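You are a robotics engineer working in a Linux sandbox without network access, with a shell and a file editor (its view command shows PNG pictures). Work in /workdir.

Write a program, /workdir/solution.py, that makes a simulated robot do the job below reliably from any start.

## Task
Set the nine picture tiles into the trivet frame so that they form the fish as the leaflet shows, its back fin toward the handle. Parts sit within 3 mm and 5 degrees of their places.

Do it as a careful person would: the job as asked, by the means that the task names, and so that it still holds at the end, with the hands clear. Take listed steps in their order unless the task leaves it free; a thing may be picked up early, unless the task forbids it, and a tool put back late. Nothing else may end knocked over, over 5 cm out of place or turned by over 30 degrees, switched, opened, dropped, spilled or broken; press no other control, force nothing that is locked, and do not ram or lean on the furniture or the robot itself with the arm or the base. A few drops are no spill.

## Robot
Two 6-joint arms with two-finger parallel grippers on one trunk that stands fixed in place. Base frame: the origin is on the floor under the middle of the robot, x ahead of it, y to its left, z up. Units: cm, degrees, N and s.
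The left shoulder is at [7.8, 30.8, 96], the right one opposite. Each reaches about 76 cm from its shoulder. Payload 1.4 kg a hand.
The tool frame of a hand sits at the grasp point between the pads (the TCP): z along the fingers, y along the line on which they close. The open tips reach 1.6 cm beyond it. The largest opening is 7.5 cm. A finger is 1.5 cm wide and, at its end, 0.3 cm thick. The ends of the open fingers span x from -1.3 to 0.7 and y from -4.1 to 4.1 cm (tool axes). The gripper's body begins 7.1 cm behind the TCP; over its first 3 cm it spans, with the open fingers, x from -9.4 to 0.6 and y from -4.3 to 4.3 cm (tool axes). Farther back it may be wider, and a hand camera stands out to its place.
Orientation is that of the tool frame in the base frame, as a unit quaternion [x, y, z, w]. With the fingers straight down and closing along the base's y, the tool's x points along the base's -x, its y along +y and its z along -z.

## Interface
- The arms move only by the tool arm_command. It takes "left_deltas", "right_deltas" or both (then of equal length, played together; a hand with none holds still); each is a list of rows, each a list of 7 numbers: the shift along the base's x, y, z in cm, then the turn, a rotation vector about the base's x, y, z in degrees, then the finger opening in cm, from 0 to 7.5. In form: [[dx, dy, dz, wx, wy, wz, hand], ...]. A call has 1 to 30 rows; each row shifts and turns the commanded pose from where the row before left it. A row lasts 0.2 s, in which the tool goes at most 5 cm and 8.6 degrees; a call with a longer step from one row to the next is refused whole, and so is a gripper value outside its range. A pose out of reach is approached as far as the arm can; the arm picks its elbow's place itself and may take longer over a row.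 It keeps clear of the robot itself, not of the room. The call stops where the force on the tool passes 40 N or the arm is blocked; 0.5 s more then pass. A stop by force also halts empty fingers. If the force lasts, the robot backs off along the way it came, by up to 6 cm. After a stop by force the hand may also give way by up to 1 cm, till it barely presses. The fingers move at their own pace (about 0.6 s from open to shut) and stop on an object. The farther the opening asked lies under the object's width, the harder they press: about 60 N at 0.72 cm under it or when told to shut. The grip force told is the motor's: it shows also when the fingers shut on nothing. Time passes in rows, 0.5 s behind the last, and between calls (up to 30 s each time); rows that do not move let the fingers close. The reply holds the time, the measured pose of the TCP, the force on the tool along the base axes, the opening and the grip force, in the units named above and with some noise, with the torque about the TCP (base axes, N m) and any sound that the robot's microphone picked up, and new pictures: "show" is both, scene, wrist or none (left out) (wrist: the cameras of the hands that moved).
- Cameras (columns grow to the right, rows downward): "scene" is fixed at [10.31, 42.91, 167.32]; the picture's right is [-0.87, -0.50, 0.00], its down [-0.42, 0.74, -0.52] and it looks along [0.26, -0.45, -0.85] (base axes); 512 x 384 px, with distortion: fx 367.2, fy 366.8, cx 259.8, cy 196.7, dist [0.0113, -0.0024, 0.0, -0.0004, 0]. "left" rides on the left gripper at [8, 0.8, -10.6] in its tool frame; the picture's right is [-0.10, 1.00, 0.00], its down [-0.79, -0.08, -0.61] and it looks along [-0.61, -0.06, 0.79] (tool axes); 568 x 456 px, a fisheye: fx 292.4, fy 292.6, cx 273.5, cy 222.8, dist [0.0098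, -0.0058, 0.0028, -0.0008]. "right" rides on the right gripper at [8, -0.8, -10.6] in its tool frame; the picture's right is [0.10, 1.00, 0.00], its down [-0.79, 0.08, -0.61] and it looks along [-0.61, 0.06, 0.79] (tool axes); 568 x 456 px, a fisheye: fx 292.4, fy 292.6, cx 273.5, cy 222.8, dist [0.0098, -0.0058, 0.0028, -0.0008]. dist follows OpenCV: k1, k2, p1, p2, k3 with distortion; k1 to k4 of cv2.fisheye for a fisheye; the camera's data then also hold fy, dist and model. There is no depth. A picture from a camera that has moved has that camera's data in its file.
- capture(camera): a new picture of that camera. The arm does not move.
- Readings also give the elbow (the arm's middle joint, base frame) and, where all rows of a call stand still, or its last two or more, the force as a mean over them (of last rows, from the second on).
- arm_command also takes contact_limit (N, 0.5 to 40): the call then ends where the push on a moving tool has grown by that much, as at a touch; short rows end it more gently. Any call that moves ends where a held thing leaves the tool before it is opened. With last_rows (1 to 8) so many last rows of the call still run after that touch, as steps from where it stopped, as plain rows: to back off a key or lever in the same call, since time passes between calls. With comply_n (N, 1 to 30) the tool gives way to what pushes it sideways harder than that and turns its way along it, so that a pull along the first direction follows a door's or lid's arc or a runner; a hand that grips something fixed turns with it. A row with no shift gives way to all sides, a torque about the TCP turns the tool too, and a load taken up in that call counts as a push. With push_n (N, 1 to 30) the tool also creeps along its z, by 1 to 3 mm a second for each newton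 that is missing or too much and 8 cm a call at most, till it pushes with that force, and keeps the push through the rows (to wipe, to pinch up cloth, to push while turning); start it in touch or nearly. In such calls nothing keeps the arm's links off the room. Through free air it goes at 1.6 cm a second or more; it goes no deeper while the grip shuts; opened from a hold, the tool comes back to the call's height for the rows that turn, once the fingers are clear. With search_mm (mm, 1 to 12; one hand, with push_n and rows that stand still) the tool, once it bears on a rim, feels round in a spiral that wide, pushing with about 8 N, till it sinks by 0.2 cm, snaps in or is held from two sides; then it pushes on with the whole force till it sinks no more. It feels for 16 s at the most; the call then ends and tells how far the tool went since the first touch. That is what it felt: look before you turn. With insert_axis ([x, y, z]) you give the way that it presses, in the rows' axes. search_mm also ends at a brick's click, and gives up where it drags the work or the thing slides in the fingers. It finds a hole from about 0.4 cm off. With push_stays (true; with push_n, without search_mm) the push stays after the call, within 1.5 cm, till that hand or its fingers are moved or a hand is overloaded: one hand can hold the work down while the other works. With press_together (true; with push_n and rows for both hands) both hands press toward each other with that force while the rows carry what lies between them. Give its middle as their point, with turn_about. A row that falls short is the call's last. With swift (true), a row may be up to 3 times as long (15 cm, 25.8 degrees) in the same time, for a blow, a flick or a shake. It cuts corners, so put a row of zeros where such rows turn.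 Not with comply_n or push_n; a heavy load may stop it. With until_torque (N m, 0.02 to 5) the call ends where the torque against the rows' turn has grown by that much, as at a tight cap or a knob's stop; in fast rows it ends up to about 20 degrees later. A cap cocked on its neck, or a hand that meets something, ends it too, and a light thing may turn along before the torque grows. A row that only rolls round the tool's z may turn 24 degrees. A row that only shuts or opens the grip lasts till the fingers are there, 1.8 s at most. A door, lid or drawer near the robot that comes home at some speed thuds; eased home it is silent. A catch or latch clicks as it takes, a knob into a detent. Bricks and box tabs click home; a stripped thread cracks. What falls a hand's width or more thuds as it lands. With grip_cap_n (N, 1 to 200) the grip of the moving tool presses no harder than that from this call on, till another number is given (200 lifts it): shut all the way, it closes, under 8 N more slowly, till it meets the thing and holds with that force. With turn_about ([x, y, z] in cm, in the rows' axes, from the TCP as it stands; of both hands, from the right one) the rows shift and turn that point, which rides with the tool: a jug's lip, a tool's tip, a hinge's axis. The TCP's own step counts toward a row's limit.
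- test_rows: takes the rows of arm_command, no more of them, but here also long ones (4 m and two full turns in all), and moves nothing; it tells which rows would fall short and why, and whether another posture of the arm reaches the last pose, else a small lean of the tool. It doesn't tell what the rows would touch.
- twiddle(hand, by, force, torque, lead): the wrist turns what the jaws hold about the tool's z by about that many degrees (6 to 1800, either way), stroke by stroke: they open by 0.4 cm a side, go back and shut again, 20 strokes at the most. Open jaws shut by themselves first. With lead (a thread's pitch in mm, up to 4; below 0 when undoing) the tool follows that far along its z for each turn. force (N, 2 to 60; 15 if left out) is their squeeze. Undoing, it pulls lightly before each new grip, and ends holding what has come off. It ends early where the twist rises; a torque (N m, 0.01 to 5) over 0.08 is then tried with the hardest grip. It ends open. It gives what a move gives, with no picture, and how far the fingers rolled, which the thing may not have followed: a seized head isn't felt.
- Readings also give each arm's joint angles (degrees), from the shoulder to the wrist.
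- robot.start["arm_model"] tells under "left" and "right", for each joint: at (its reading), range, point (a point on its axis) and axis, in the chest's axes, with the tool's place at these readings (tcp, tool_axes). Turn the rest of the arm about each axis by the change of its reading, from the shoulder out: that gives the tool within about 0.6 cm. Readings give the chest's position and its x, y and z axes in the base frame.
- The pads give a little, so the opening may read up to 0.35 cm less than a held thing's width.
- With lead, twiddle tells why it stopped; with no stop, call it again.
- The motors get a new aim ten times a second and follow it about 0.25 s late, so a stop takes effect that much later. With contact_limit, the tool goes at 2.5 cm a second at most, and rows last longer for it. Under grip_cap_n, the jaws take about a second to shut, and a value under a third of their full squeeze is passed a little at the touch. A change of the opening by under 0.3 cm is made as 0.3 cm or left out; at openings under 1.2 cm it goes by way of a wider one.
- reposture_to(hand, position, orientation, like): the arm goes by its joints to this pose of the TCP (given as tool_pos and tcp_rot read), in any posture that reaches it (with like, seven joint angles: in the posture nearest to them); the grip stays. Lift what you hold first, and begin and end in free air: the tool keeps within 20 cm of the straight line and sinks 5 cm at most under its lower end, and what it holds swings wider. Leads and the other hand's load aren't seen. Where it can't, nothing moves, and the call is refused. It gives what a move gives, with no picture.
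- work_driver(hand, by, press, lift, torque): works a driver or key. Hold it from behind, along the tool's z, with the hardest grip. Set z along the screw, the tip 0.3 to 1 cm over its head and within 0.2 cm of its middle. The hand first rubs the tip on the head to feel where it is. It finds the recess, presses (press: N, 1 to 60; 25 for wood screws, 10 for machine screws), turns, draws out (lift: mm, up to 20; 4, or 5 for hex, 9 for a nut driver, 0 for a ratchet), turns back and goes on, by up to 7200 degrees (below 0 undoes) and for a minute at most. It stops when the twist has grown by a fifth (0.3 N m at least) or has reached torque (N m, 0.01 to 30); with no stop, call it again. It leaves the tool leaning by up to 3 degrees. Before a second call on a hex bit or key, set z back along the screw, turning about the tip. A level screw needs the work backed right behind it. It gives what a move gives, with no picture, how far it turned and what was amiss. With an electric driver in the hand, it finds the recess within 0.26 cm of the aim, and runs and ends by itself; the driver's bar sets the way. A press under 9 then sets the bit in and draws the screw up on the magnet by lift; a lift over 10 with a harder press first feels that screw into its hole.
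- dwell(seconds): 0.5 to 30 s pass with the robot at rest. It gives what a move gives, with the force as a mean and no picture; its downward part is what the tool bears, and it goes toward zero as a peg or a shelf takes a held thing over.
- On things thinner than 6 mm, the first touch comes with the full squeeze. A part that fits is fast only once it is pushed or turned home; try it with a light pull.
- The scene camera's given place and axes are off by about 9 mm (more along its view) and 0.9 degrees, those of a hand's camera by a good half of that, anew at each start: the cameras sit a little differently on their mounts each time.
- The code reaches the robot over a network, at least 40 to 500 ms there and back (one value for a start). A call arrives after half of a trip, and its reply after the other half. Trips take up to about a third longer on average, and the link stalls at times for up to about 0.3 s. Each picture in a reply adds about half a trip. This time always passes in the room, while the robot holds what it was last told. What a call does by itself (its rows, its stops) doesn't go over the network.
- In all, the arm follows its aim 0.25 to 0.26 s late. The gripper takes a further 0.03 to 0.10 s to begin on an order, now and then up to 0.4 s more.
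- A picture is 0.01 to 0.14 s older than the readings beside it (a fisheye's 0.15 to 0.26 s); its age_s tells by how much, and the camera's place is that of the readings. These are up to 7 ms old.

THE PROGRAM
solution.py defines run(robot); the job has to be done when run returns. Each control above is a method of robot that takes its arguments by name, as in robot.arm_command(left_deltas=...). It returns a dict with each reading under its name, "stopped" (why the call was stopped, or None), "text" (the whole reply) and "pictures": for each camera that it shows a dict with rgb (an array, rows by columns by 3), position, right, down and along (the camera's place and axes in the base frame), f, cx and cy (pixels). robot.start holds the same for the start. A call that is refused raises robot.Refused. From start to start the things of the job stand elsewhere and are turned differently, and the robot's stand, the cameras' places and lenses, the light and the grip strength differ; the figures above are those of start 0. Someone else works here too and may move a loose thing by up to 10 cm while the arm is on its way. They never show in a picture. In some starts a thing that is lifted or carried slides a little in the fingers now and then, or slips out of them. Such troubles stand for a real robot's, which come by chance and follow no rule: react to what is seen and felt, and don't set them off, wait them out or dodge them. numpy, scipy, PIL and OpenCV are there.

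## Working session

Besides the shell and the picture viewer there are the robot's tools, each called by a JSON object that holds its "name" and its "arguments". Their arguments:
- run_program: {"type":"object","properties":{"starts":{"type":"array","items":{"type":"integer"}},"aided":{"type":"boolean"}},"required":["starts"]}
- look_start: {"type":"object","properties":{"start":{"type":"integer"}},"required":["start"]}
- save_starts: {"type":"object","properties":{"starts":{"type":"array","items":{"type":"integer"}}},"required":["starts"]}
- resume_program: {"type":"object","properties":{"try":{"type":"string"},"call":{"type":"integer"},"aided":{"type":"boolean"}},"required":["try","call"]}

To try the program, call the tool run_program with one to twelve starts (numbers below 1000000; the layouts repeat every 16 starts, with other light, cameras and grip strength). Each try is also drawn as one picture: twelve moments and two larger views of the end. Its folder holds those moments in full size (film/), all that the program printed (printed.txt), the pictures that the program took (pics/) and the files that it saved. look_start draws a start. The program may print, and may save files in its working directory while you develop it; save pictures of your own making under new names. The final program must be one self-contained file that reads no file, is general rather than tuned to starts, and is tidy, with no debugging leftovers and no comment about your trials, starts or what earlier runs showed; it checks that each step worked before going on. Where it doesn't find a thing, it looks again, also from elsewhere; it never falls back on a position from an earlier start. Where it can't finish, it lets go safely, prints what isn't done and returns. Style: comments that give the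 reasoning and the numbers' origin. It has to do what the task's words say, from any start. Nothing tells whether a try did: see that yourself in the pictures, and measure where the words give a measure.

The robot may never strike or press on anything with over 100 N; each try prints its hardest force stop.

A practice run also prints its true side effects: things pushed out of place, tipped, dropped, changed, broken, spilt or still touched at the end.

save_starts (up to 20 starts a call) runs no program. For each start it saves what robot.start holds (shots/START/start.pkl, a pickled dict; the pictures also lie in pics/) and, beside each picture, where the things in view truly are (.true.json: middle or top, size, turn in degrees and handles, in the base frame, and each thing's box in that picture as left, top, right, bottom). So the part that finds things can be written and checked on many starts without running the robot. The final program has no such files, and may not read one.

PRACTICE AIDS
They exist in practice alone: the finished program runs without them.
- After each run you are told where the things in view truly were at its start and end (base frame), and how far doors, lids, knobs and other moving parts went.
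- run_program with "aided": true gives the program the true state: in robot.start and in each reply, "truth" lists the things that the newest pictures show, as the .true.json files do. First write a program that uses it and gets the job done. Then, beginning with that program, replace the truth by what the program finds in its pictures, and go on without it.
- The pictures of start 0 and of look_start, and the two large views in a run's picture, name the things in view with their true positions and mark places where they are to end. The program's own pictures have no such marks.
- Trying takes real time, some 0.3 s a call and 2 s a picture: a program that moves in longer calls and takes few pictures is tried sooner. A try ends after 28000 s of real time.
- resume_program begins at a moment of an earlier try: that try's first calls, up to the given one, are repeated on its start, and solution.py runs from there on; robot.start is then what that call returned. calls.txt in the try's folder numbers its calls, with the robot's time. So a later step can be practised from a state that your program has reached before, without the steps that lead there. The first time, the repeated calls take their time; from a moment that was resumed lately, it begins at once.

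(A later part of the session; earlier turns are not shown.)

```bash
cd /workdir && ls && ls runs/010_start1 && cat runs/010_start1/printed.txt | tail -30 && cat runs/010_start1/calls.txt
```

```text
__pycache__
an1.py
an2.py
an3.py
an4.py
an5.py
an6.py
build.sh
data.py
exp1.py
exp_base.py
geo.py
kin.py
lib.py
m2.py
m3.py
montage.py
pics
runs
shots
solution.py
src
start0
t0.py
t1.py
t10.py
t11.py
t12.py
t13.py
t14.py
t2.py
t3.py
t4.py
t5.py
t6.py
t7.py
t8.py
t9.py
v
calls.txt
film
film.png
log.pkl
pics
printed.txt
solution.py
^^^^^^^^
  File "solution.py", line 1126, in run
    Job(robot).run()
    ~~~~~~~~~~~~~~^^
  File "solution.py", line 1121, in run
    self.set_tile(name)
    ~~~~~~~~~~~~~^^^^^^
  File "solution.py", line 1110, in set_tile
    held = self.pick(arm, name, GRIPS[way])
  File "solution.py", line 1033, in pick
    arm.move(raised(arm.tool(), HOVER))
    ~~~~~~~~^^^^^^^^^^^^^^^^^^^^^^^^^^^
  File "solution.py", line 712, in move
    self.follow(self.line(self.tool(), target))
    ~~~~~~~~~~~^^^^^^^^^^^^^^^^^^^^^^^^^^^^^^^^
  File "solution.py", line 709, in follow
    raise Trouble(f'the {self.hand} hand did not get there ({stopped})')
<run_path>.Trouble: the right hand did not get there (None)

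1 2.0 s arm_command
2 2.1 s capture
3 2.2 s capture
4 3.9 s arm_command
5 4.0 s capture
6 4.2 s capture
7 5.8 s arm_command
8 5.9 s capture
9 6.1 s capture
10 8.6 s arm_command
11 32.6 s arm_command
12 32.7 s capture
13 34.5 s arm_command
14 35.3 s arm_command
15 36.1 s arm_command
16 36.9 s arm_command
17 37.7 s arm_command
18 38.6 s arm_command
19 39.4 s arm_command
20 40.2 s arm_command
21 41.0 s arm_command
22 41.8 s arm_command
23 42.6 s arm_command
24 42.7 s capture
25 44.3 s arm_command
```

```bash
cd /workdir && wc -l src/* && cat src/p1_geo.py src/p1b_kin.py
```

```text
   22 src/dev.py
  122 src/p1_geo.py
   81 src/p1b_kin.py
  268 src/p2_see.py
  101 src/p2b_frame.py
   60 src/p2c_tips.py
  108 src/p3_arm.py
  126 src/p4_plan.py
  260 src/p5_job.py
 1148 total
"""Set the nine picture tiles into the trivet frame so that they form the fish.

The arms' readings are a centimetre and some degrees off, the pockets forgive two
millimetres. So the readings only bring a hand near. From there on everything is measured
in that hand's own camera: the fingertips, the tile (by its printed drawing) and the frame
(by its outline and ribs). The gap between seated tiles is too narrow for a finger, so a
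tile is gripped by its upper edge, lined up just over its pocket and let go.

Units are cm, degrees and N. A pose is a 4x4 matrix in the base frame.
"""
import itertools

import cv2
import numpy as np
from scipy import fft
from scipy.interpolate import CubicSpline
from scipy.ndimage import gaussian_filter1d
from scipy.optimize import least_squares
from scipy.spatial.transform import Rotation

# ---------------------------------------------------------------------------- the things
TABLE = 75.0                  # height of the table top
HALF, THICK = 2.4, 1.5        # a tile is 4.8 x 4.8 x 1.5; its pose is that of its top face
# The frame's pose: the middle of its grid at table height, x toward the handle.
# Its measures were taken from close pictures.
FRAME_HALF, RIM_INSIDE, RIM_TOP = 9.05, 7.85, 1.7
HANDLE_END, HANDLE_HALF = 12.6, 2.1
PITCH, FLOOR = 5.2, 1.2       # distance between pockets, height of their floors
RIB_HALF, RIB_HEIGHT = 0.15, 0.35
SEATED_TOP = FLOOR + THICK

# The tiles in the leaflet's order: row by row from the handle, left to right. A tile's x
# points up in its picture, so a seated tile has the frame's axes. Colours are shares of the
# table's white, which takes exposure and colour cast out of them.
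COLOURS = {
    'teal': (0.38, 0.80, 0.82), 'yellow': (1.00, 0.90, 0.36), 'blue': (0.42, 0.64, 0.90),
    'pink': (1.05, 0.88, 0.95), 'orange': (1.04, 0.71, 0.36), 'green': (0.61, 0.82, 0.50),
    'purple': (0.70, 0.57, 0.89), 'red': (0.93, 0.40, 0.37), 'grey': (0.73, 0.76, 0.81)}
TILES = list(COLOURS)
DARK_INK, WHITE_INK = 0.26, 1.08

# The fish is one drawing of 14.4 x 14.4 cm, cut into the nine tiles. It was traced from
# close pictures; points are (right, down). Fins are white with a dark border.
FINS = [[(7.21, 0.99), (8.96, 2.02), (8.66, 4.82), (6.85, 3.87), (5.28, 3.48)],
        [(6.09, 10.75), (7.33, 10.23), (8.35, 9.64), (8.65, 12.99)],
        [(11.16, 6.51), (13.71, 2.94), (12.86, 7.22), (13.75, 11.46), (11.16, 7.93)]]
FIN_BORDER = 0.155
DARK_LINES = [  # width, points: back, belly, root of the tail, gill, mouth
    (0.28, [(0.72, 7.11), (1.37, 5.87), (2.34, 4.77), (3.59, 3.95), (5.14, 3.61), (6.5, 3.96),
            (8.4, 4.72), (9.62, 5.55), (11.01, 6.62)]),
    (0.28, [(0.71, 7.27), (1.37, 8.56), (2.35, 9.64), (3.56, 10.4), (4.97, 10.79), (6.91, 10.4),
            (8.57, 9.56), (9.62, 8.85), (11.02, 7.77)]),
    (0.25, [(11.09, 6.8), (11.09, 7.63)]),
    (0.15, [(3.65, 4.43), (4.19, 5.64), (4.41, 7.29), (4.17, 8.77), (3.66, 9.99)]),
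    (0.13, [(0.88, 7.63), (2.15, 8.08)])]
WHITE_LINES = [  # width, points: five scales, two weeds
    (0.22, [(5.51, 5.28), (6.3, 6.02), (5.52, 6.75)]),
    (0.22, [(5.51, 7.62), (6.3, 8.37), (5.51, 9.09)]),
    (0.22, [(6.82, 6.45), (7.61, 7.19), (6.83, 7.92)]),
    (0.22, [(8.0, 5.42), (8.78, 6.16), (7.99, 6.9)]),
    (0.22, [(7.98, 7.48), (8.77, 8.22), (7.99, 8.95)]),
    (0.27, [(1.17, 11.31), (1.27, 11.7), (0.69, 12.74), (1.24, 13.71), (1.09, 14.28)]),
    (0.27, [(2.49, 11.31), (2.58, 11.72), (2.01, 12.75), (2.55, 13.7), (2.42, 14.27)])]
RINGS = [  # middle, radius, border: three bubbles and the eye
    ((2.89, 1.12), 0.56, 0.08), ((1.71, 2.29), 0.41, 0.08), ((1.11, 3.61), 0.29, 0.08),
    ((2.72, 6.41), 0.62, 0.10)]
SPOTS = [  # middle, half axes: the pupil and two pebbles
    ((2.68, 6.38), (0.26, 0.26)), ((10.65, 13.52), (0.75, 0.6)), ((12.27, 13.64), (0.76, 0.6))]

# The leaflet leans back on its stand. Its pose: the middle of its lower edge, x toward its back.
LEAFLET_HALF, LEAFLET_DEPTH, LEAFLET_TOP, LEAFLET_SLOPE = 21.0, 19.3, 26.5, 62.0
LEAFLET_PICTURES = [  # up the sheet, to the left, half size
    (19, 13.5, 3.7), (19, 0, 3.7), (19, -13.5, 3.7), (6, 13.5, 3.6), (6.7, 0, 4.7), (6, -13.5, 4.2)]

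# A fingertip in the tool's axes: its end, its edges toward and away from the camera, its thickness.
TIP_END, TIP_NEAR, TIP_FAR, TIP_THICK = 1.6, 0.65, -0.25, 0.3


# ------------------------------------------------------------------------------- geometry
inv = np.linalg.inv
norm = np.linalg.norm


def pose(rotation, position):
    matrix = np.eye(4)
    matrix[:3, :3], matrix[:3, 3] = rotation, position
    return matrix


def level(x=0.0, y=0.0, z=0.0, yaw=0.0):
    """A pose that is turned about the upright only."""
    c, s = np.cos(np.radians(yaw)), np.sin(np.radians(yaw))
    return pose([[c, -s, 0], [s, c, 0], [0, 0, 1]], (x, y, z))


def from_vector(vector):
    """The pose of a shift and a rotation vector in degrees."""
    return pose(Rotation.from_rotvec(vector[3:], degrees=True).as_matrix(), vector[:3])


def to_vector(matrix):
    return np.r_[matrix[:3, 3], Rotation.from_matrix(matrix[:3, :3]).as_rotvec(degrees=True)]


def apply(matrix, points):
    return np.asarray(points) @ matrix[:3, :3].T + matrix[:3, 3]


def yaw_of(matrix):
    return np.degrees(np.arctan2(matrix[1, 0] - matrix[0, 1], matrix[0, 0] + matrix[1, 1]))


def tilt_of(matrix):
    return np.degrees(np.arccos(np.clip(matrix[2, 2], -1, 1)))


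def pocket(name):
    """Where that tile belongs, in the frame's axes."""
    row, column = divmod(TILES.index(name), 3)
    return level(PITCH * (1 - row), PITCH * (1 - column), SEATED_TOP)


# ------------------------------------------------------------------------- arm kinematics
# The arms' measures, as robot.start["arm_model"] gives them. The joints are: swivel, shoulder,
# elbow, wrist pitch, wrist yaw and roll. The swivel's axis stands at (6, +-30), the shoulder
# 2 cm out from it and 96 cm high.
SIDES = {'left': 1, 'right': -1}
SHOULDER_OUT, UPPER_ARM, FOREARM, WRIST = 2.0, 26.4, 25.23, 7.37
FOREARM_BEND = np.radians(13.76)
WRIST_TO_TCP = np.array([4.35, 0, 16.7])
JOINT_LOW = np.array([-173, -88, 2, -88, -88, -118])
JOINT_HIGH = np.array([173, 118, 175, 88, 88, 118])


def arm_base(hand):
    return np.array([6.0, 30.0 * SIDES[hand], 96.0])


def joints_of(hand, tools):
    """The joint angles (degrees) for poses, and how many cm the arm could still stretch."""
    wrist = tools[..., :3, 3] - tools[..., :3, :3] @ WRIST_TO_TCP - arm_base(hand)
    swivel = np.arctan2(wrist[..., 1], wrist[..., 0])
    c, s = np.cos(swivel), np.sin(swivel)
    # The tool's x and z: outward in the arm's plane, to its side, and up.
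    x, z = [(c * tools[..., 0, k] + s * tools[..., 1, k], c * tools[..., 1, k] - s * tools[..., 0, k],
             tools[..., 2, k]) for k in (0, 2)]
    pitch, side = np.arctan2(z[0], -z[2]), np.arcsin(np.clip(z[1], -1, 1))
    roll = np.arctan2(-x[1], -(x[0] * np.cos(pitch) + x[2] * np.sin(pitch)) * np.cos(side))
    out = np.hypot(wrist[..., 0], wrist[..., 1]) - SHOULDER_OUT - WRIST * np.sin(pitch)
    up = wrist[..., 2] + WRIST * np.cos(pitch)
    spare = UPPER_ARM + FOREARM - np.hypot(out, up)
    span = np.clip(np.hypot(out, up), UPPER_ARM - FOREARM + 0.01, UPPER_ARM + FOREARM - 0.01)
    shoulder = (np.arctan2(out, up)
                - np.arccos((UPPER_ARM ** 2 + span ** 2 - FOREARM ** 2) / (2 * UPPER_ARM * span)))
    elbow = FOREARM_BEND + np.arccos((span ** 2 - UPPER_ARM ** 2 - FOREARM ** 2) / (2 * UPPER_ARM * FOREARM))
    joints = [swivel, shoulder, elbow, np.pi - pitch - shoulder - elbow, side, roll]
    return np.degrees(np.stack(joints, -1)), spare


def tool_of(hand, joints):
    """The pose for joint angles."""
    swivel, shoulder, elbow, bend, side, roll = np.radians(joints)
    pitch, forearm = np.pi - shoulder - elbow - bend, shoulder + elbow - FOREARM_BEND
    out = SHOULDER_OUT + UPPER_ARM * np.sin(shoulder) + FOREARM * np.sin(forearm) + WRIST * np.sin(pitch)
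    up = UPPER_ARM * np.cos(shoulder) + FOREARM * np.cos(forearm) - WRIST * np.cos(pitch)
    z = np.array([np.sin(pitch) * np.cos(side), np.sin(side), -np.cos(pitch) * np.cos(side)])
    ahead = np.array([np.cos(pitch), 0, np.sin(pitch)])
    x = -np.cos(roll) * ahead - np.sin(roll) * np.cross(ahead, z)
    axes = np.column_stack([x, np.cross(z, x), z])
    return level(*arm_base(hand), np.degrees(swivel)) @ pose(axes, (out, 0, up) + axes @ WRIST_TO_TCP)


def shifted_joints(hand, tool, offsets):
    """The pose that results when each joint is turned a little further."""
    return tool_of(hand, joints_of(hand, tool)[0] + offsets)


def fit_joint_offsets(sightings, start):
    """How far each joint truly stands from its reading, and where the frame then lies.

    A sighting is (hand, the tool's pose as read, the frame's pose in the tool's axes, its
    covariance). All of them must show one and the same frame, lying level on the table.
    """
    # Joints are off by a degree or two; sag and play add about 2 mm and 0.3 degrees to a sighting.
    unexplained = np.diag(np.square([0.2, 0.2, 0.2, 0.3, 0.3, 0.3]))
    scales = [inv(np.linalg.cholesky(covariance + unexplained)) for *_, covariance in sightings]

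    def unpack(x):
        return dict(zip(SIDES, x[3:].reshape(2, 6))), level(x[0], x[1], TABLE, x[2])

    def errors(x):
        offsets, frame = unpack(x)
        return np.concatenate([x[3:] / np.tile(JOINT_DOUBT, 2)] + [
            scale @ to_vector(inv(frame) @ shifted_joints(hand, read, offsets[hand]) @ seen)
            for (hand, read, seen, _), scale in zip(sightings, scales)])

    return unpack(least_squares(errors, np.r_[start[:2, 3], yaw_of(start), np.zeros(12)],
                                loss='soft_l1', f_scale=2.0).x)


JOINT_DOUBT = np.array([1.3, 0.7, 0.6, 2.0, 1.7, 3.0])
```

```bash
cd /workdir && cat src/p3_arm.py src/p4_plan.py
```

```text
# ------------------------------------------------------------------------------- the arms
class Trouble(Exception):
    """A step did not work as planned."""


def hand_pose(x, y, z, yaw, lean):
    """A hand with its fingers down, tipped forward by lean; at yaw 0 its camera trails along -x."""
    return level(x, y, z, yaw) @ from_vector([0, 0, 0, 0, 180 - lean, 0])


def raised(matrix, height):
    return level(z=height) @ matrix


class Arm:
    """One arm. All poses are true ones: the readings with the joint offsets added."""

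    ROW_SHIFT, ROW_TURN = 3.5, 8.0      # a little under what a row may do

    def __init__(self, hand, robot, readings):
        self.hand, self.robot, self.readings = hand, robot, readings
        self.offsets = np.zeros(6)
        self.opening = WIDE_OPEN
        picture = readings['pictures'][hand]
        axes = Rotation.from_matrix(np.column_stack([picture[k] for k in ('right', 'down', 'along')]))
        self.mount = inv(self.read()) @ pose(axes.as_matrix(), picture['position'])

    def read(self):
        return pose(Rotation.from_quat(self.readings[self.hand + '_tcp_rot']).as_matrix(),
                    self.readings[self.hand + '_tool_pos'])

    def tool(self):
        return shifted_joints(self.hand, self.read(), self.offsets)

    def holds(self):
        """Whether the fingers stand on a tile's width. The pads give by up to 0.35 cm."""
        return self.opening == SQUEEZE and abs(self.readings[self.hand + '_opening'] - 2 * HALF + 0.1) < 0.4

    def strain(self, tools):
        """For poses: 0 well inside the arm's range, 1 at the end of what it can use, more beyond."""
        joints, spare = joints_of(self.hand, tools)
        joints = joints - self.offsets
        degrees_left = np.minimum(joints - JOINT_LOW, JOINT_HIGH - joints).min(-1)
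        return np.maximum(np.maximum((15 - degrees_left) / 13, (4 - spare) / 3.6), 0)

    def line(self, start, end):
        """Poses a row apart from start to end, turning the way round that the wrist can."""
        first, last = joints_of(self.hand, np.array([start, end]))[0]
        by_joints = (last - first)[[0, 5]].sum()
        turn = by_joints + (yaw_of(end @ inv(start)) - by_joints + 180) % 360 - 180
        tip = to_vector(level(yaw=-turn) @ end @ inv(start))[3:]
        shift = (end - start)[:3, 3]
        count = int(max(norm(shift) / self.ROW_SHIFT, (abs(turn) + norm(tip)) / self.ROW_TURN)) + 1
        return np.array([pose((level(yaw=t * turn) @ from_vector(np.r_[0, 0, 0, t * tip]) @ start)[:3, :3],
                              start[:3, 3] + t * shift) for t in np.arange(1, count + 1) / count])

    def rows(self, path):
        """The rows that lead from where the hand is along these poses."""
        read = [self.read()] + [shifted_joints(self.hand, tool, -self.offsets) for tool in path]
        return [[*map(float, (b - a)[:3, 3]), *map(float, to_vector(b @ inv(a))[3:]), self.opening]
                for a, b in zip(read, read[1:])]

    def send(self, rows, **options):
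        """Plays rows; returns why the call was stopped, if it was."""
        for first in range(0, len(rows), 30):
            self.readings.update(self.robot.arm_command(**{self.hand + '_deltas': rows[first:first + 30]},
                                                        **options))
            if 'approached as far as' in self.readings['text']:
                return 'out of reach'
            if self.readings['stopped']:
                return self.readings['stopped']
        return None

    def follow(self, path):
        stopped = self.send(self.rows(path))
        if stopped or norm((self.tool() - path[-1])[:3, 3]) > 2.5:
            raise Trouble(f'the {self.hand} hand did not get there ({stopped})')

    def move(self, target):
        self.follow(self.line(self.tool(), target))

    def settle(self, target, across, height, turn=1.0, tries=10):
        """Creeps to a pose until it is within these tolerances; returns whether it is.

        The joints' friction swallows a few millimetres of each order and then gives all at once,
        so each step takes only a part of what is missing.
        """
        for _ in range(tries):
            tool = self.tool()
            shift, twist = (target - tool)[:3, 3], to_vector(target @ inv(tool))[3:]
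            if norm(shift[:2]) < across and abs(shift[2]) < height and norm(twist) < turn:
                return True
            part = pose((from_vector(np.r_[0, 0, 0, 0.7 * twist]) @ tool)[:3, :3], tool[:3, 3] + 0.7 * shift)
            self.move(part)
        return False

    def set_fingers(self, opening):
        self.opening = opening
        self.send([[0.0] * 6 + [opening]] * 2)

    def picture(self):
        self.readings.update(self.robot.capture(camera=self.hand))
        return self.readings['pictures'][self.hand]

    def look(self):
        return View(self.picture(), self.tool() @ self.mount)


# ------------------------------------------------------------------------------- planning
WIDE_OPEN = 7.5
APPROACH = 6.3      # 0.75 cm of room at each side of a tile
SQUEEZE = 4.1       # about the full grip force
RELEASE = 5.6
DEPTH = 0.7         # how far the fingertips reach down a tile's sides
HOVER = 4.5         # over a lying tile; a carried one then clears the seated ones by 1.8 cm

# Ways to grip a tile: each side; leaning forward, which reaches further; in the middle or
# nearer to the camera, which does too. Upright and in the middle is best.
WAYS = list(itertools.product(range(0, 360, 90), range(0, 46, 5), (0.0, 1.2)))
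GRIPS = np.array([level(yaw=side) @ hand_pose(-0.4 - back, 0, -DEPTH, 0, lean) @ level(-TIP_NEAR, 0, -TIP_END)
                  for side, lean, back in WAYS])
GRIP_COSTS = np.array([(lean / 25) ** 2 + 0.5 * back for _, lean, back in WAYS])

# The hand's outline in the tool's axes: the open fingertips, then body, wrist and camera.
FINGERTIPS = np.array([(x, side * y, TIP_END) for x in (TIP_NEAR, TIP_FAR) for side in (-1, 1)
                       for y in (APPROACH / 2, APPROACH / 2 + 0.45)])
HAND_BODY = np.array([(x, side * y, z) for side in (-1, 1) for x, y, z in (
    (0.6, 3.6, 1.6), (-9.4, 4.3, -7.1), (-9.4, 4.5, -11), (0.6, 6, -6), (-8, 4, -22),
    (7, 2.5, -8), (10, 2.5, -11), (8, 2.5, -13))])


def box_distance(thing, points, low, high):
    """How far points are from a box in a thing's axes; below 0 inside it."""
    local = apply(inv(thing), points)
    return np.maximum(low - local, local - high).max(-1)


def points_of(tools, outline):
    return outline @ tools[..., :3, :3].swapaxes(-1, -2) + tools[..., None, :3, 3]


class Table:
    """What is known of the things on the table."""

    def __init__(self, frame, leaflet):
        self.frame, self.leaflet = frame, leaflet
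        self.loose = {}         # name: pose
        self.seated = []        # names
        self.bare_spots = []

    def others(self, name):
        return [tile for other, tile in self.loose.items() if other != name]

    def room_to_leaflet(self, tools):
        if self.leaflet is None:
            return np.full(tools.shape[:-2], 99.0)
        x, y, z = np.moveaxis(points_of(inv(self.leaflet) @ tools, HAND_BODY), -1, 0)
        slope = np.radians(LEAFLET_SLOPE)
        return np.max([z * np.cos(slope) - x * np.sin(slope), abs(y) - LEAFLET_HALF,
                       z - LEAFLET_TOP, x - LEAFLET_DEPTH], 0).min(-1)

    def room_to_things(self, points, name):
        """The distance of points from the frame and from all tiles but this one."""
        boxes = [(self.frame, (-FRAME_HALF, -FRAME_HALF, -9), (FRAME_HALF, FRAME_HALF, RIM_TOP)),
                 (self.frame, (0, -HANDLE_HALF, -9), (HANDLE_END, HANDLE_HALF, RIM_TOP))]
        boxes += [(tile, (-HALF, -HALF, -9), (HALF, HALF, 0))
                  for tile in self.others(name) + [self.frame @ pocket(other) for other in self.seated]]
        return np.min([box_distance(thing, points, low, high) for thing, low, high in boxes], 0)

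    def cost(self, arm, tools):
        """How awkward poses are for an arm; infinite if out of its range or at the leaflet."""
        strain = np.maximum(arm.strain(tools), arm.strain(raised(tools, HOVER)))
        room = self.room_to_leaflet(tools)
        return np.where((strain < 0.85) & (room > 0.8), 2 * strain ** 2 + np.maximum(3 - room, 0), np.inf)

    def pick_costs(self, arm, name, tile):
        """The cost of each grip on a tile that lies there."""
        tools = tile @ GRIPS
        fingers = self.room_to_things(points_of(tools, FINGERTIPS), name).min(-1)
        body = self.room_to_things(points_of(tools, HAND_BODY[2:]), name).min(-1)
        return np.where((fingers > 0.1) & (body > 0.5), self.cost(arm, tools) + 2 * np.maximum(0.6 - fingers, 0),
                        np.inf)

    def free_spots(self, name):
        """Poses in which a tile could be laid down with room for the fingers all round."""
        spots = np.array(self.bare_spots)
        spots = spots[self.room_to_things(spots - (0, 0, 1), name) > HALF + 3]
        return np.array([level(*spot, yaw) for spot in spots for yaw in range(0, 360, 15)])

    def route(self, arm, start, end):
        """A path that stays in range and off the leaflet: straight, or drawn in toward the shoulder."""
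        def drawn_in(tool, radius):
            away = (tool[:3, 3] - arm_base(arm.hand)) * (1, 1, 0)
            return level(*away * min(radius / norm(away) - 1, 0)) @ tool

        least_room = min(2.5, self.room_to_leaflet(np.array([start, end])).min() - 0.1)
        most_strain = max(0.9, arm.strain(np.array([start, end])).max() + 0.01)
        for radii in ((), (44, None), (None, 44), (44, 44), (36, 36)):
            stops = [drawn_in(tool, radius) for tool, radius in zip((start, end), radii) if radius]
            path = np.concatenate([arm.line(a, b) for a, b in zip([start] + stops, stops + [end])])
            if arm.strain(path).max() < most_strain and self.room_to_leaflet(path).min() > least_room:
                return path
        raise Trouble(f'no clear way for the {arm.hand} hand')

    def plan(self, arms, name, failed):
        """The next transfer for a tile: (arm, grip, spot), with spot None for its pocket.

        A tile that no single grip takes to its pocket is laid down in between, where it can be
        taken again by another side or by the other hand. failed counts the grips that went wrong.
        """
        tile, home = self.loose[name], self.frame @ pocket(name)
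        penalty = {arm: GRIP_COSTS + [3 * failed.count((arm.hand, way[0])) for way in WAYS] for arm in arms}
        picks = {arm: self.pick_costs(arm, name, tile) + 0.5 * penalty[arm] for arm in arms}
        places = {arm: self.cost(arm, home @ GRIPS) + 0.5 * penalty[arm] for arm in arms}
        options = [((picks[arm] + places[arm]).min(), arm, (picks[arm] + places[arm]).argmin(), None)
                   for arm in arms]
        if min(option[0] for option in options) > REGRIP_COST and len(spots := self.free_spots(name)):
            there = {arm: self.cost(arm, spots[:, None] @ GRIPS) for arm in arms}
            onward = np.min([(there[arm] + 2 * places[arm]).min(1) for arm in arms], 0)
            onward += 0.01 * norm((spots - tile)[:, :3, 3], axis=1)
            for arm in arms:
                total = REGRIP_COST + onward[:, None] + there[arm] + 0.5 * picks[arm]
                spot, grip = np.unravel_index(total.argmin(), total.shape)
                options.append((total.min(), arm, grip, spots[spot]))
        cost, arm, grip, spot = min(options, key=lambda option: option[0])
        if not np.isfinite(cost):
            raise Trouble(f'no hand can take the {name} tile to its place')
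        self.dbg = cost  # dev
        return arm, grip, spot


REGRIP_COST = 3.0
```

```bash
cd /workdir && cat src/p5_job.py src/dev.py build.sh
```

```text
# -------------------------------------------------------------------------------- the job
# Poses (x, y, z, yaw, lean) of the left hand, mirrored for the right. From the lookouts the
# two cameras see the table in front of the robot from three angles.
LOOKOUTS = [(27, 27, 98, 0, 0), (39, 26, 98, 0, 25), (38, 14, 97, -22, 32)]
PARKED = (27, 38, 94, 0, 0)
CLEAR_MATCH = 0.42      # fit_tile gives the right tile 0.5 to 0.95, look-alikes up to 0.3


def mirrored(hand, x, y, z, yaw, lean):
    return hand_pose(x, y * SIDES[hand], z, yaw * SIDES[hand], lean)


def levelled(thing):
    return level(*thing[:3, 3], yaw_of(thing))


def corner_error(offset):
    """How far a tile's worst corner is from its place along the pocket's sides."""
    return abs(offset[:2, 3]).max() + HALF * np.radians(abs(yaw_of(offset)))


def best_tile(view, name, guesses, **options):
    """The best of the guesses once refined, and its match; the pose is None if none is clear."""
    tile, match = max((fit_tile(view, name, guess, **options) for guess in guesses),
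                      key=lambda fit: fit[1], default=(None, 0.0))
    return (tile if match > CLEAR_MATCH else None), match


def find_tile(view, name, expected):
    """A tile's pose in a close picture: where it is expected, or else within 13 cm of that."""
    tile, match = best_tile(view, name, [expected])
    if match < 0.6:
        guesses = [guess for on_table in (True, False)
                   for guess in guess_tiles(view, name, level(*expected[:3, 3]), 13, 13, on_table=on_table)]
        tile, match = best_tile(view, name, [expected] + guesses)
    note('tile', name, match=match, tile=tile, expected=expected)  # dev
    return tile


class Job:
    def __init__(self, robot):
        self.robot = robot
        self.readings = dict(robot.start)
        self.arms = [Arm(hand, robot, self.readings) for hand in SIDES]
        self.table = None
        self.working = None     # the arm that is not parked

    # ---- looking over the table
    def move_both(self, place):
        """Takes both hands to mirrored poses."""
        rows = {arm: arm.rows(arm.line(arm.tool(), mirrored(arm.hand, *place))) for arm in self.arms}
        count = max(map(len, rows.values())) + 1
        for arm in self.arms:
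            rows[arm] += [[0.0] * 6 + [arm.opening]] * (count - len(rows[arm]))
        for first in range(0, count, 30):
            self.readings.update(self.robot.arm_command(
                **{arm.hand + '_deltas': rows[arm][first:first + 30] for arm in self.arms}))

    def look_around(self, lookouts):
        """For each arm, its pictures from the lookouts, each with the tool's pose as read."""
        shots = {arm: [] for arm in self.arms}
        for place in lookouts:
            self.move_both(place)
            for arm in self.arms:
                shots[arm].append((arm.picture(), arm.read()))
        self.move_both(PARKED)
        return shots

    def calibrate(self, shots):
        """Sets each arm's camera mount and joint offsets; returns the frame's pose."""
        sightings, first, handle = [], None, np.zeros(4)
        for arm in self.arms:
            mount = find_mount([View(picture, read @ arm.mount) for picture, read in shots[arm]],
                               arm.mount, WIDE_OPEN)
            if mount is None:
                raise Trouble(f'the {arm.hand} camera does not show its fingertips')
            arm.mount = mount
            for picture, read in shots[arm]:
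                view = View(picture, read @ mount)
                fits = (fit_frame(view, guess) for guess in guess_frame(view, level(45, 0, TABLE), 25, 35))
                frame, covariance = next(filter(None, fits), (None, None))
                if frame is not None:
                    first = frame if first is None else first
                    quarters = level(yaw=90 * round(yaw_of(inv(frame) @ first) / 90))
                    turn = np.kron(np.eye(2), quarters[:3, :3])
                    handle += handle_side(view, frame @ quarters)
                    sightings.append((arm.hand, read, inv(read) @ frame @ quarters, turn.T @ covariance @ turn))
        if len({sighting[0] for sighting in sightings}) < 2 or handle.max() < 0.5:
            raise Trouble('the frame is not in sight')
        offsets, frame = fit_joint_offsets(sightings, first)
        for arm in self.arms:
            arm.offsets = offsets[arm.hand]
        note('calibrated', offsets=offsets, mounts={a.hand: a.mount for a in self.arms}, frame=frame)  # dev
        return frame @ level(yaw=90 * handle.argmax())

    def views_of(self, shots):
        return [[View(picture, shifted_joints(arm.hand, read, arm.offsets) @ arm.mount)
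                 for picture, read in shots[arm]] for arm in self.arms]

    def search(self, views, names):
        """Enters those of these tiles that the views show."""
        for name in names:
            found = []
            for view in views:
                plane = level(42, view.camera[1, 3], TABLE + THICK)
                found.append(best_tile(view, name, guess_tiles(view, name, plane, 30, 32),
                                       slack=(0.5, 2.0), reaches=(4, 3, 2, 2)))
                if found[-1][1] > 0.62:
                    break
            tile, match = max(found, key=lambda fit: fit[1])
            note('search', name, match=match, tile=tile)  # dev
            if tile is not None:
                self.table.loose[name] = levelled(tile)

    def survey(self):
        shots = self.look_around(LOOKOUTS)
        frame = self.calibrate(shots)
        left, right = self.views_of(shots)
        self.table = Table(frame, find_leaflet([left, right], frame))
        views = [view for pair in zip(left, right) for view in pair]
        self.search(views[2:] + views[:2], TILES)
        # Tiles may be laid down where a picture shows white table, or where one lies now.
        patch = grid(4, 4, 2)
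        for spot in grid(12, 27, 1 / 3).reshape(-1, 3) + frame[:3, 3] - (8, 0, 0):
            looks = (view.from_above(level(*spot), patch) for view in views)
            if (any((shown & (colours.min(-1) > 0.72)).all() for colours, shown in looks)
                    or any(norm((tile[:3, 3] - spot)[:2]) < 2.2 for tile in self.table.loose.values())):
                self.table.bare_spots.append(spot + (0, 0, THICK))
        note('table', spots=self.table.bare_spots, leaflet=self.table.leaflet)  # dev

    # ---- moving about
    def travel(self, arm, target):
        """Takes a hand across the table, at carrying height or above, with the other one parked."""
        if self.working not in (None, arm):
            self.park(self.working)
        self.working = arm
        arm.follow(self.table.route(arm, arm.tool(), target))

    def park(self, arm):
        tool = arm.tool()
        arm.follow(self.table.route(arm, tool, mirrored(arm.hand, *PARKED)))
        self.working = None

    # ---- one tile
    def sight_tile(self, arm, name):
        """Looks at a loose tile from near; returns whether it lay as expected."""
        expected = self.table.loose.pop(name)
        tile = find_tile(arm.look(), name, expected)
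        if tile is None:
            raise Trouble(f'the {name} tile is not where it was')
        # Under a few degrees, the table's level is surer than the tilt seen in one tile.
        self.table.loose[name] = levelled(tile) if tilt_of(tile) < 4 else tile
        change = to_vector(inv(expected) @ tile)
        return norm(change[:3]) < 2 and norm(change[3:]) < 8

    def pick(self, arm, name, grip):
        """Grips and lifts a tile; returns its pose in the tool's axes, or None if it has moved."""
        arm.opening = APPROACH
        self.travel(arm, raised(self.table.loose[name] @ grip, HOVER))
        if not self.sight_tile(arm, name):
            return None
        arm.move(raised(self.table.loose[name] @ grip, DEPTH + 1.0))
        arm.settle(raised(self.table.loose[name] @ grip, DEPTH + 0.8), 0.25, 0.6, 2.0)
        for _ in range(3):
            arm.settle(self.table.loose[name] @ grip, 0.2, 0.1, 1.5)
            if not self.sight_tile(arm, name):
                arm.move(raised(arm.tool(), HOVER))
                return None
            miss = (self.table.loose[name] @ grip - arm.tool())[:3, 3]
            if norm(miss[:2]) < 0.35 and abs(miss[2]) < 0.16:
                break
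        held = inv(arm.tool()) @ self.table.loose[name]
        arm.set_fingers(SQUEEZE)
        note('gripped', name, miss=miss, opening=self.readings[arm.hand + '_opening'])  # dev
        arm.move(raised(arm.tool(), HOVER))
        if not arm.holds():
            raise Trouble(f'the {name} tile is not in the fingers')
        return level(y=-held[1, 3]) @ held      # the fingers have centred it

    def lay_down(self, arm, name, held, spot):
        self.travel(arm, raised(spot, HOVER) @ inv(held))
        arm.move(raised(spot, 0.8) @ inv(held))
        arm.settle(raised(spot, 0.3) @ inv(held), 1.0, 0.15, 3.0)
        arm.set_fingers(APPROACH)
        self.table.loose[name] = spot
        arm.move(raised(arm.tool(), HOVER))

    def sight_frame(self, view, expected, others, reaches):
        fit = fit_frame(view, expected, self.table.seated, others, reaches)
        note('frame', fit=fit, expected=expected, others=others, seated=list(self.table.seated), agree=fit_frame.dbg[2].sum(), found=fit_frame.dbg[1].sum())  # dev
        if fit is None:
            raise Trouble('the frame is not where it was')
        self.table.frame = level(*fit[0][:2, 3], TABLE, yaw_of(fit[0]))
        return fit[0]

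    def sight_load(self, arm, name, held, frame, reaches):
        """Finds the held tile and the frame in one picture."""
        view, tool = arm.look(), arm.tool()
        tile = find_tile(view, name, tool @ held) if arm.holds() else None
        if tile is None:
            raise Trouble(f'the {name} tile is no longer in the fingers')
        return inv(tool) @ tile, self.sight_frame(view, frame, self.table.others(name) + [tile], reaches)

    def drop_height(self, name, held):
        """How low a held tile can go over its pocket with tile and fingertips touching nothing."""
        tips = apply(inv(held), FINGERTIPS)
        beside = [inv(pocket(name)) @ pocket(other) for other in self.table.seated]
        over_tile = any((box_distance(tile, tips * (1, 1, 0), (-HALF, -HALF, -1), (HALF, HALF, 1)) < 0.3).any()
                        for tile in beside)
        return max(-tips[:, 2].min() - (0 if over_tile else SEATED_TOP - RIM_TOP), RIB_HEIGHT) + 0.22

    def insert(self, arm, name, held):
        frame = self.table.frame
        self.travel(arm, raised(frame @ pocket(name), THICK + HOVER - SEATED_TOP) @ inv(held))
        held, frame = self.sight_load(arm, name, held, frame, (20, 14, 10, 7, 4, 3, 3))
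        arm.settle(frame @ raised(pocket(name), THICK + 0.6) @ inv(held), 0.15, 0.45, 1.2)
        for _ in range(5):
            height = self.drop_height(name, held)
            arm.settle(frame @ raised(pocket(name), height) @ inv(held), 0.07, 0.12, 0.7)
            held, frame = self.sight_load(arm, name, held, frame, (8, 5, 3, 3))
            offset = inv(frame @ pocket(name)) @ arm.tool() @ held
            note('over', name, offset=to_vector(offset), height=height)  # dev
            if corner_error(offset) < 0.13 and abs(offset[2, 3] - height) < 0.2:
                break
        arm.set_fingers(RELEASE)
        arm.move(raised(arm.tool(), THICK + HOVER - SEATED_TOP - height))
        self.table.loose[name] = frame @ pocket(name)
        view = arm.look()
        tile = find_tile(view, name, frame @ pocket(name))
        if tile is None:
            del self.table.loose[name]
            raise Trouble(f'the {name} tile is not in the frame')
        frame = self.sight_frame(view, frame, self.table.others(name) + [tile], (8, 5, 3, 3))
        offset = inv(frame @ pocket(name)) @ tile
        note('placed', name, offset=to_vector(offset))  # dev
        del self.table.loose[name]
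        self.table.seated.append(name)

    def set_tile(self, name):
        failed = []
        for _ in range(6):
            arm, way, spot = self.table.plan(self.arms, name, failed)
            note('plan', name, hand=arm.hand, way=WAYS[way], spot=spot)  # dev
            held = self.pick(arm, name, GRIPS[way])
            if held is None:
                continue
            if spot is None:
                self.insert(arm, name, held)
                return
            self.lay_down(arm, name, held, spot)

    def run(self):
        self.survey()
        for name in TILES:
            self.set_tile(name)
        self.park(self.working)


def run(robot):
    Job(robot).run()

import pickle, time, traceback
LOG = []
def note(kind, name='', **data):
    LOG.append(dict(kind=kind, name=name, **data))
class Spy:
    def __init__(s, robot):
        s.robot, s.start, s.Refused, s.n = robot, robot.start, robot.Refused, 0
        s.keep('start', {}, robot.start)
    def keep(s, call, args, r):
        e = {k: v for k, v in r.items() if k != 'pictures'}
        e['pictures'] = {c: {k: v for k, v in p.items() if k != 'rgb'} for c, p in r.get('pictures', {}).items()}
        LOG.append(dict(kind='call', call=call, args=args, reply=e, n=s.n, cpu=time.process_time()))
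    def __getattr__(s, call):
        def f(**args):
            r = getattr(s.robot, call)(**args); s.n += 1; s.keep(call, args, r); return r
        return f
_run = run
def run(robot):
    try: _run(Spy(robot))
    except Exception: print(traceback.format_exc()[-700:])
    finally: pickle.dump(LOG, open('log.pkl', 'wb'))
#!/bin/bash
# dev build by default; "final" strips the dev lines; extra files are appended before the logger
cd /workdir
P="src/p1_geo.py src/p1b_kin.py src/p2_see.py src/p2b_frame.py src/p2c_tips.py src/p3_arm.py src/p4_plan.py src/p5_job.py"
if [ "$1" = final ]; then cat $P | grep -v '# dev$' > solution.py; else cat $P "$@" src/dev.py > solution.py; fi
python -m py_compile solution.py && wc -l solution.py
```

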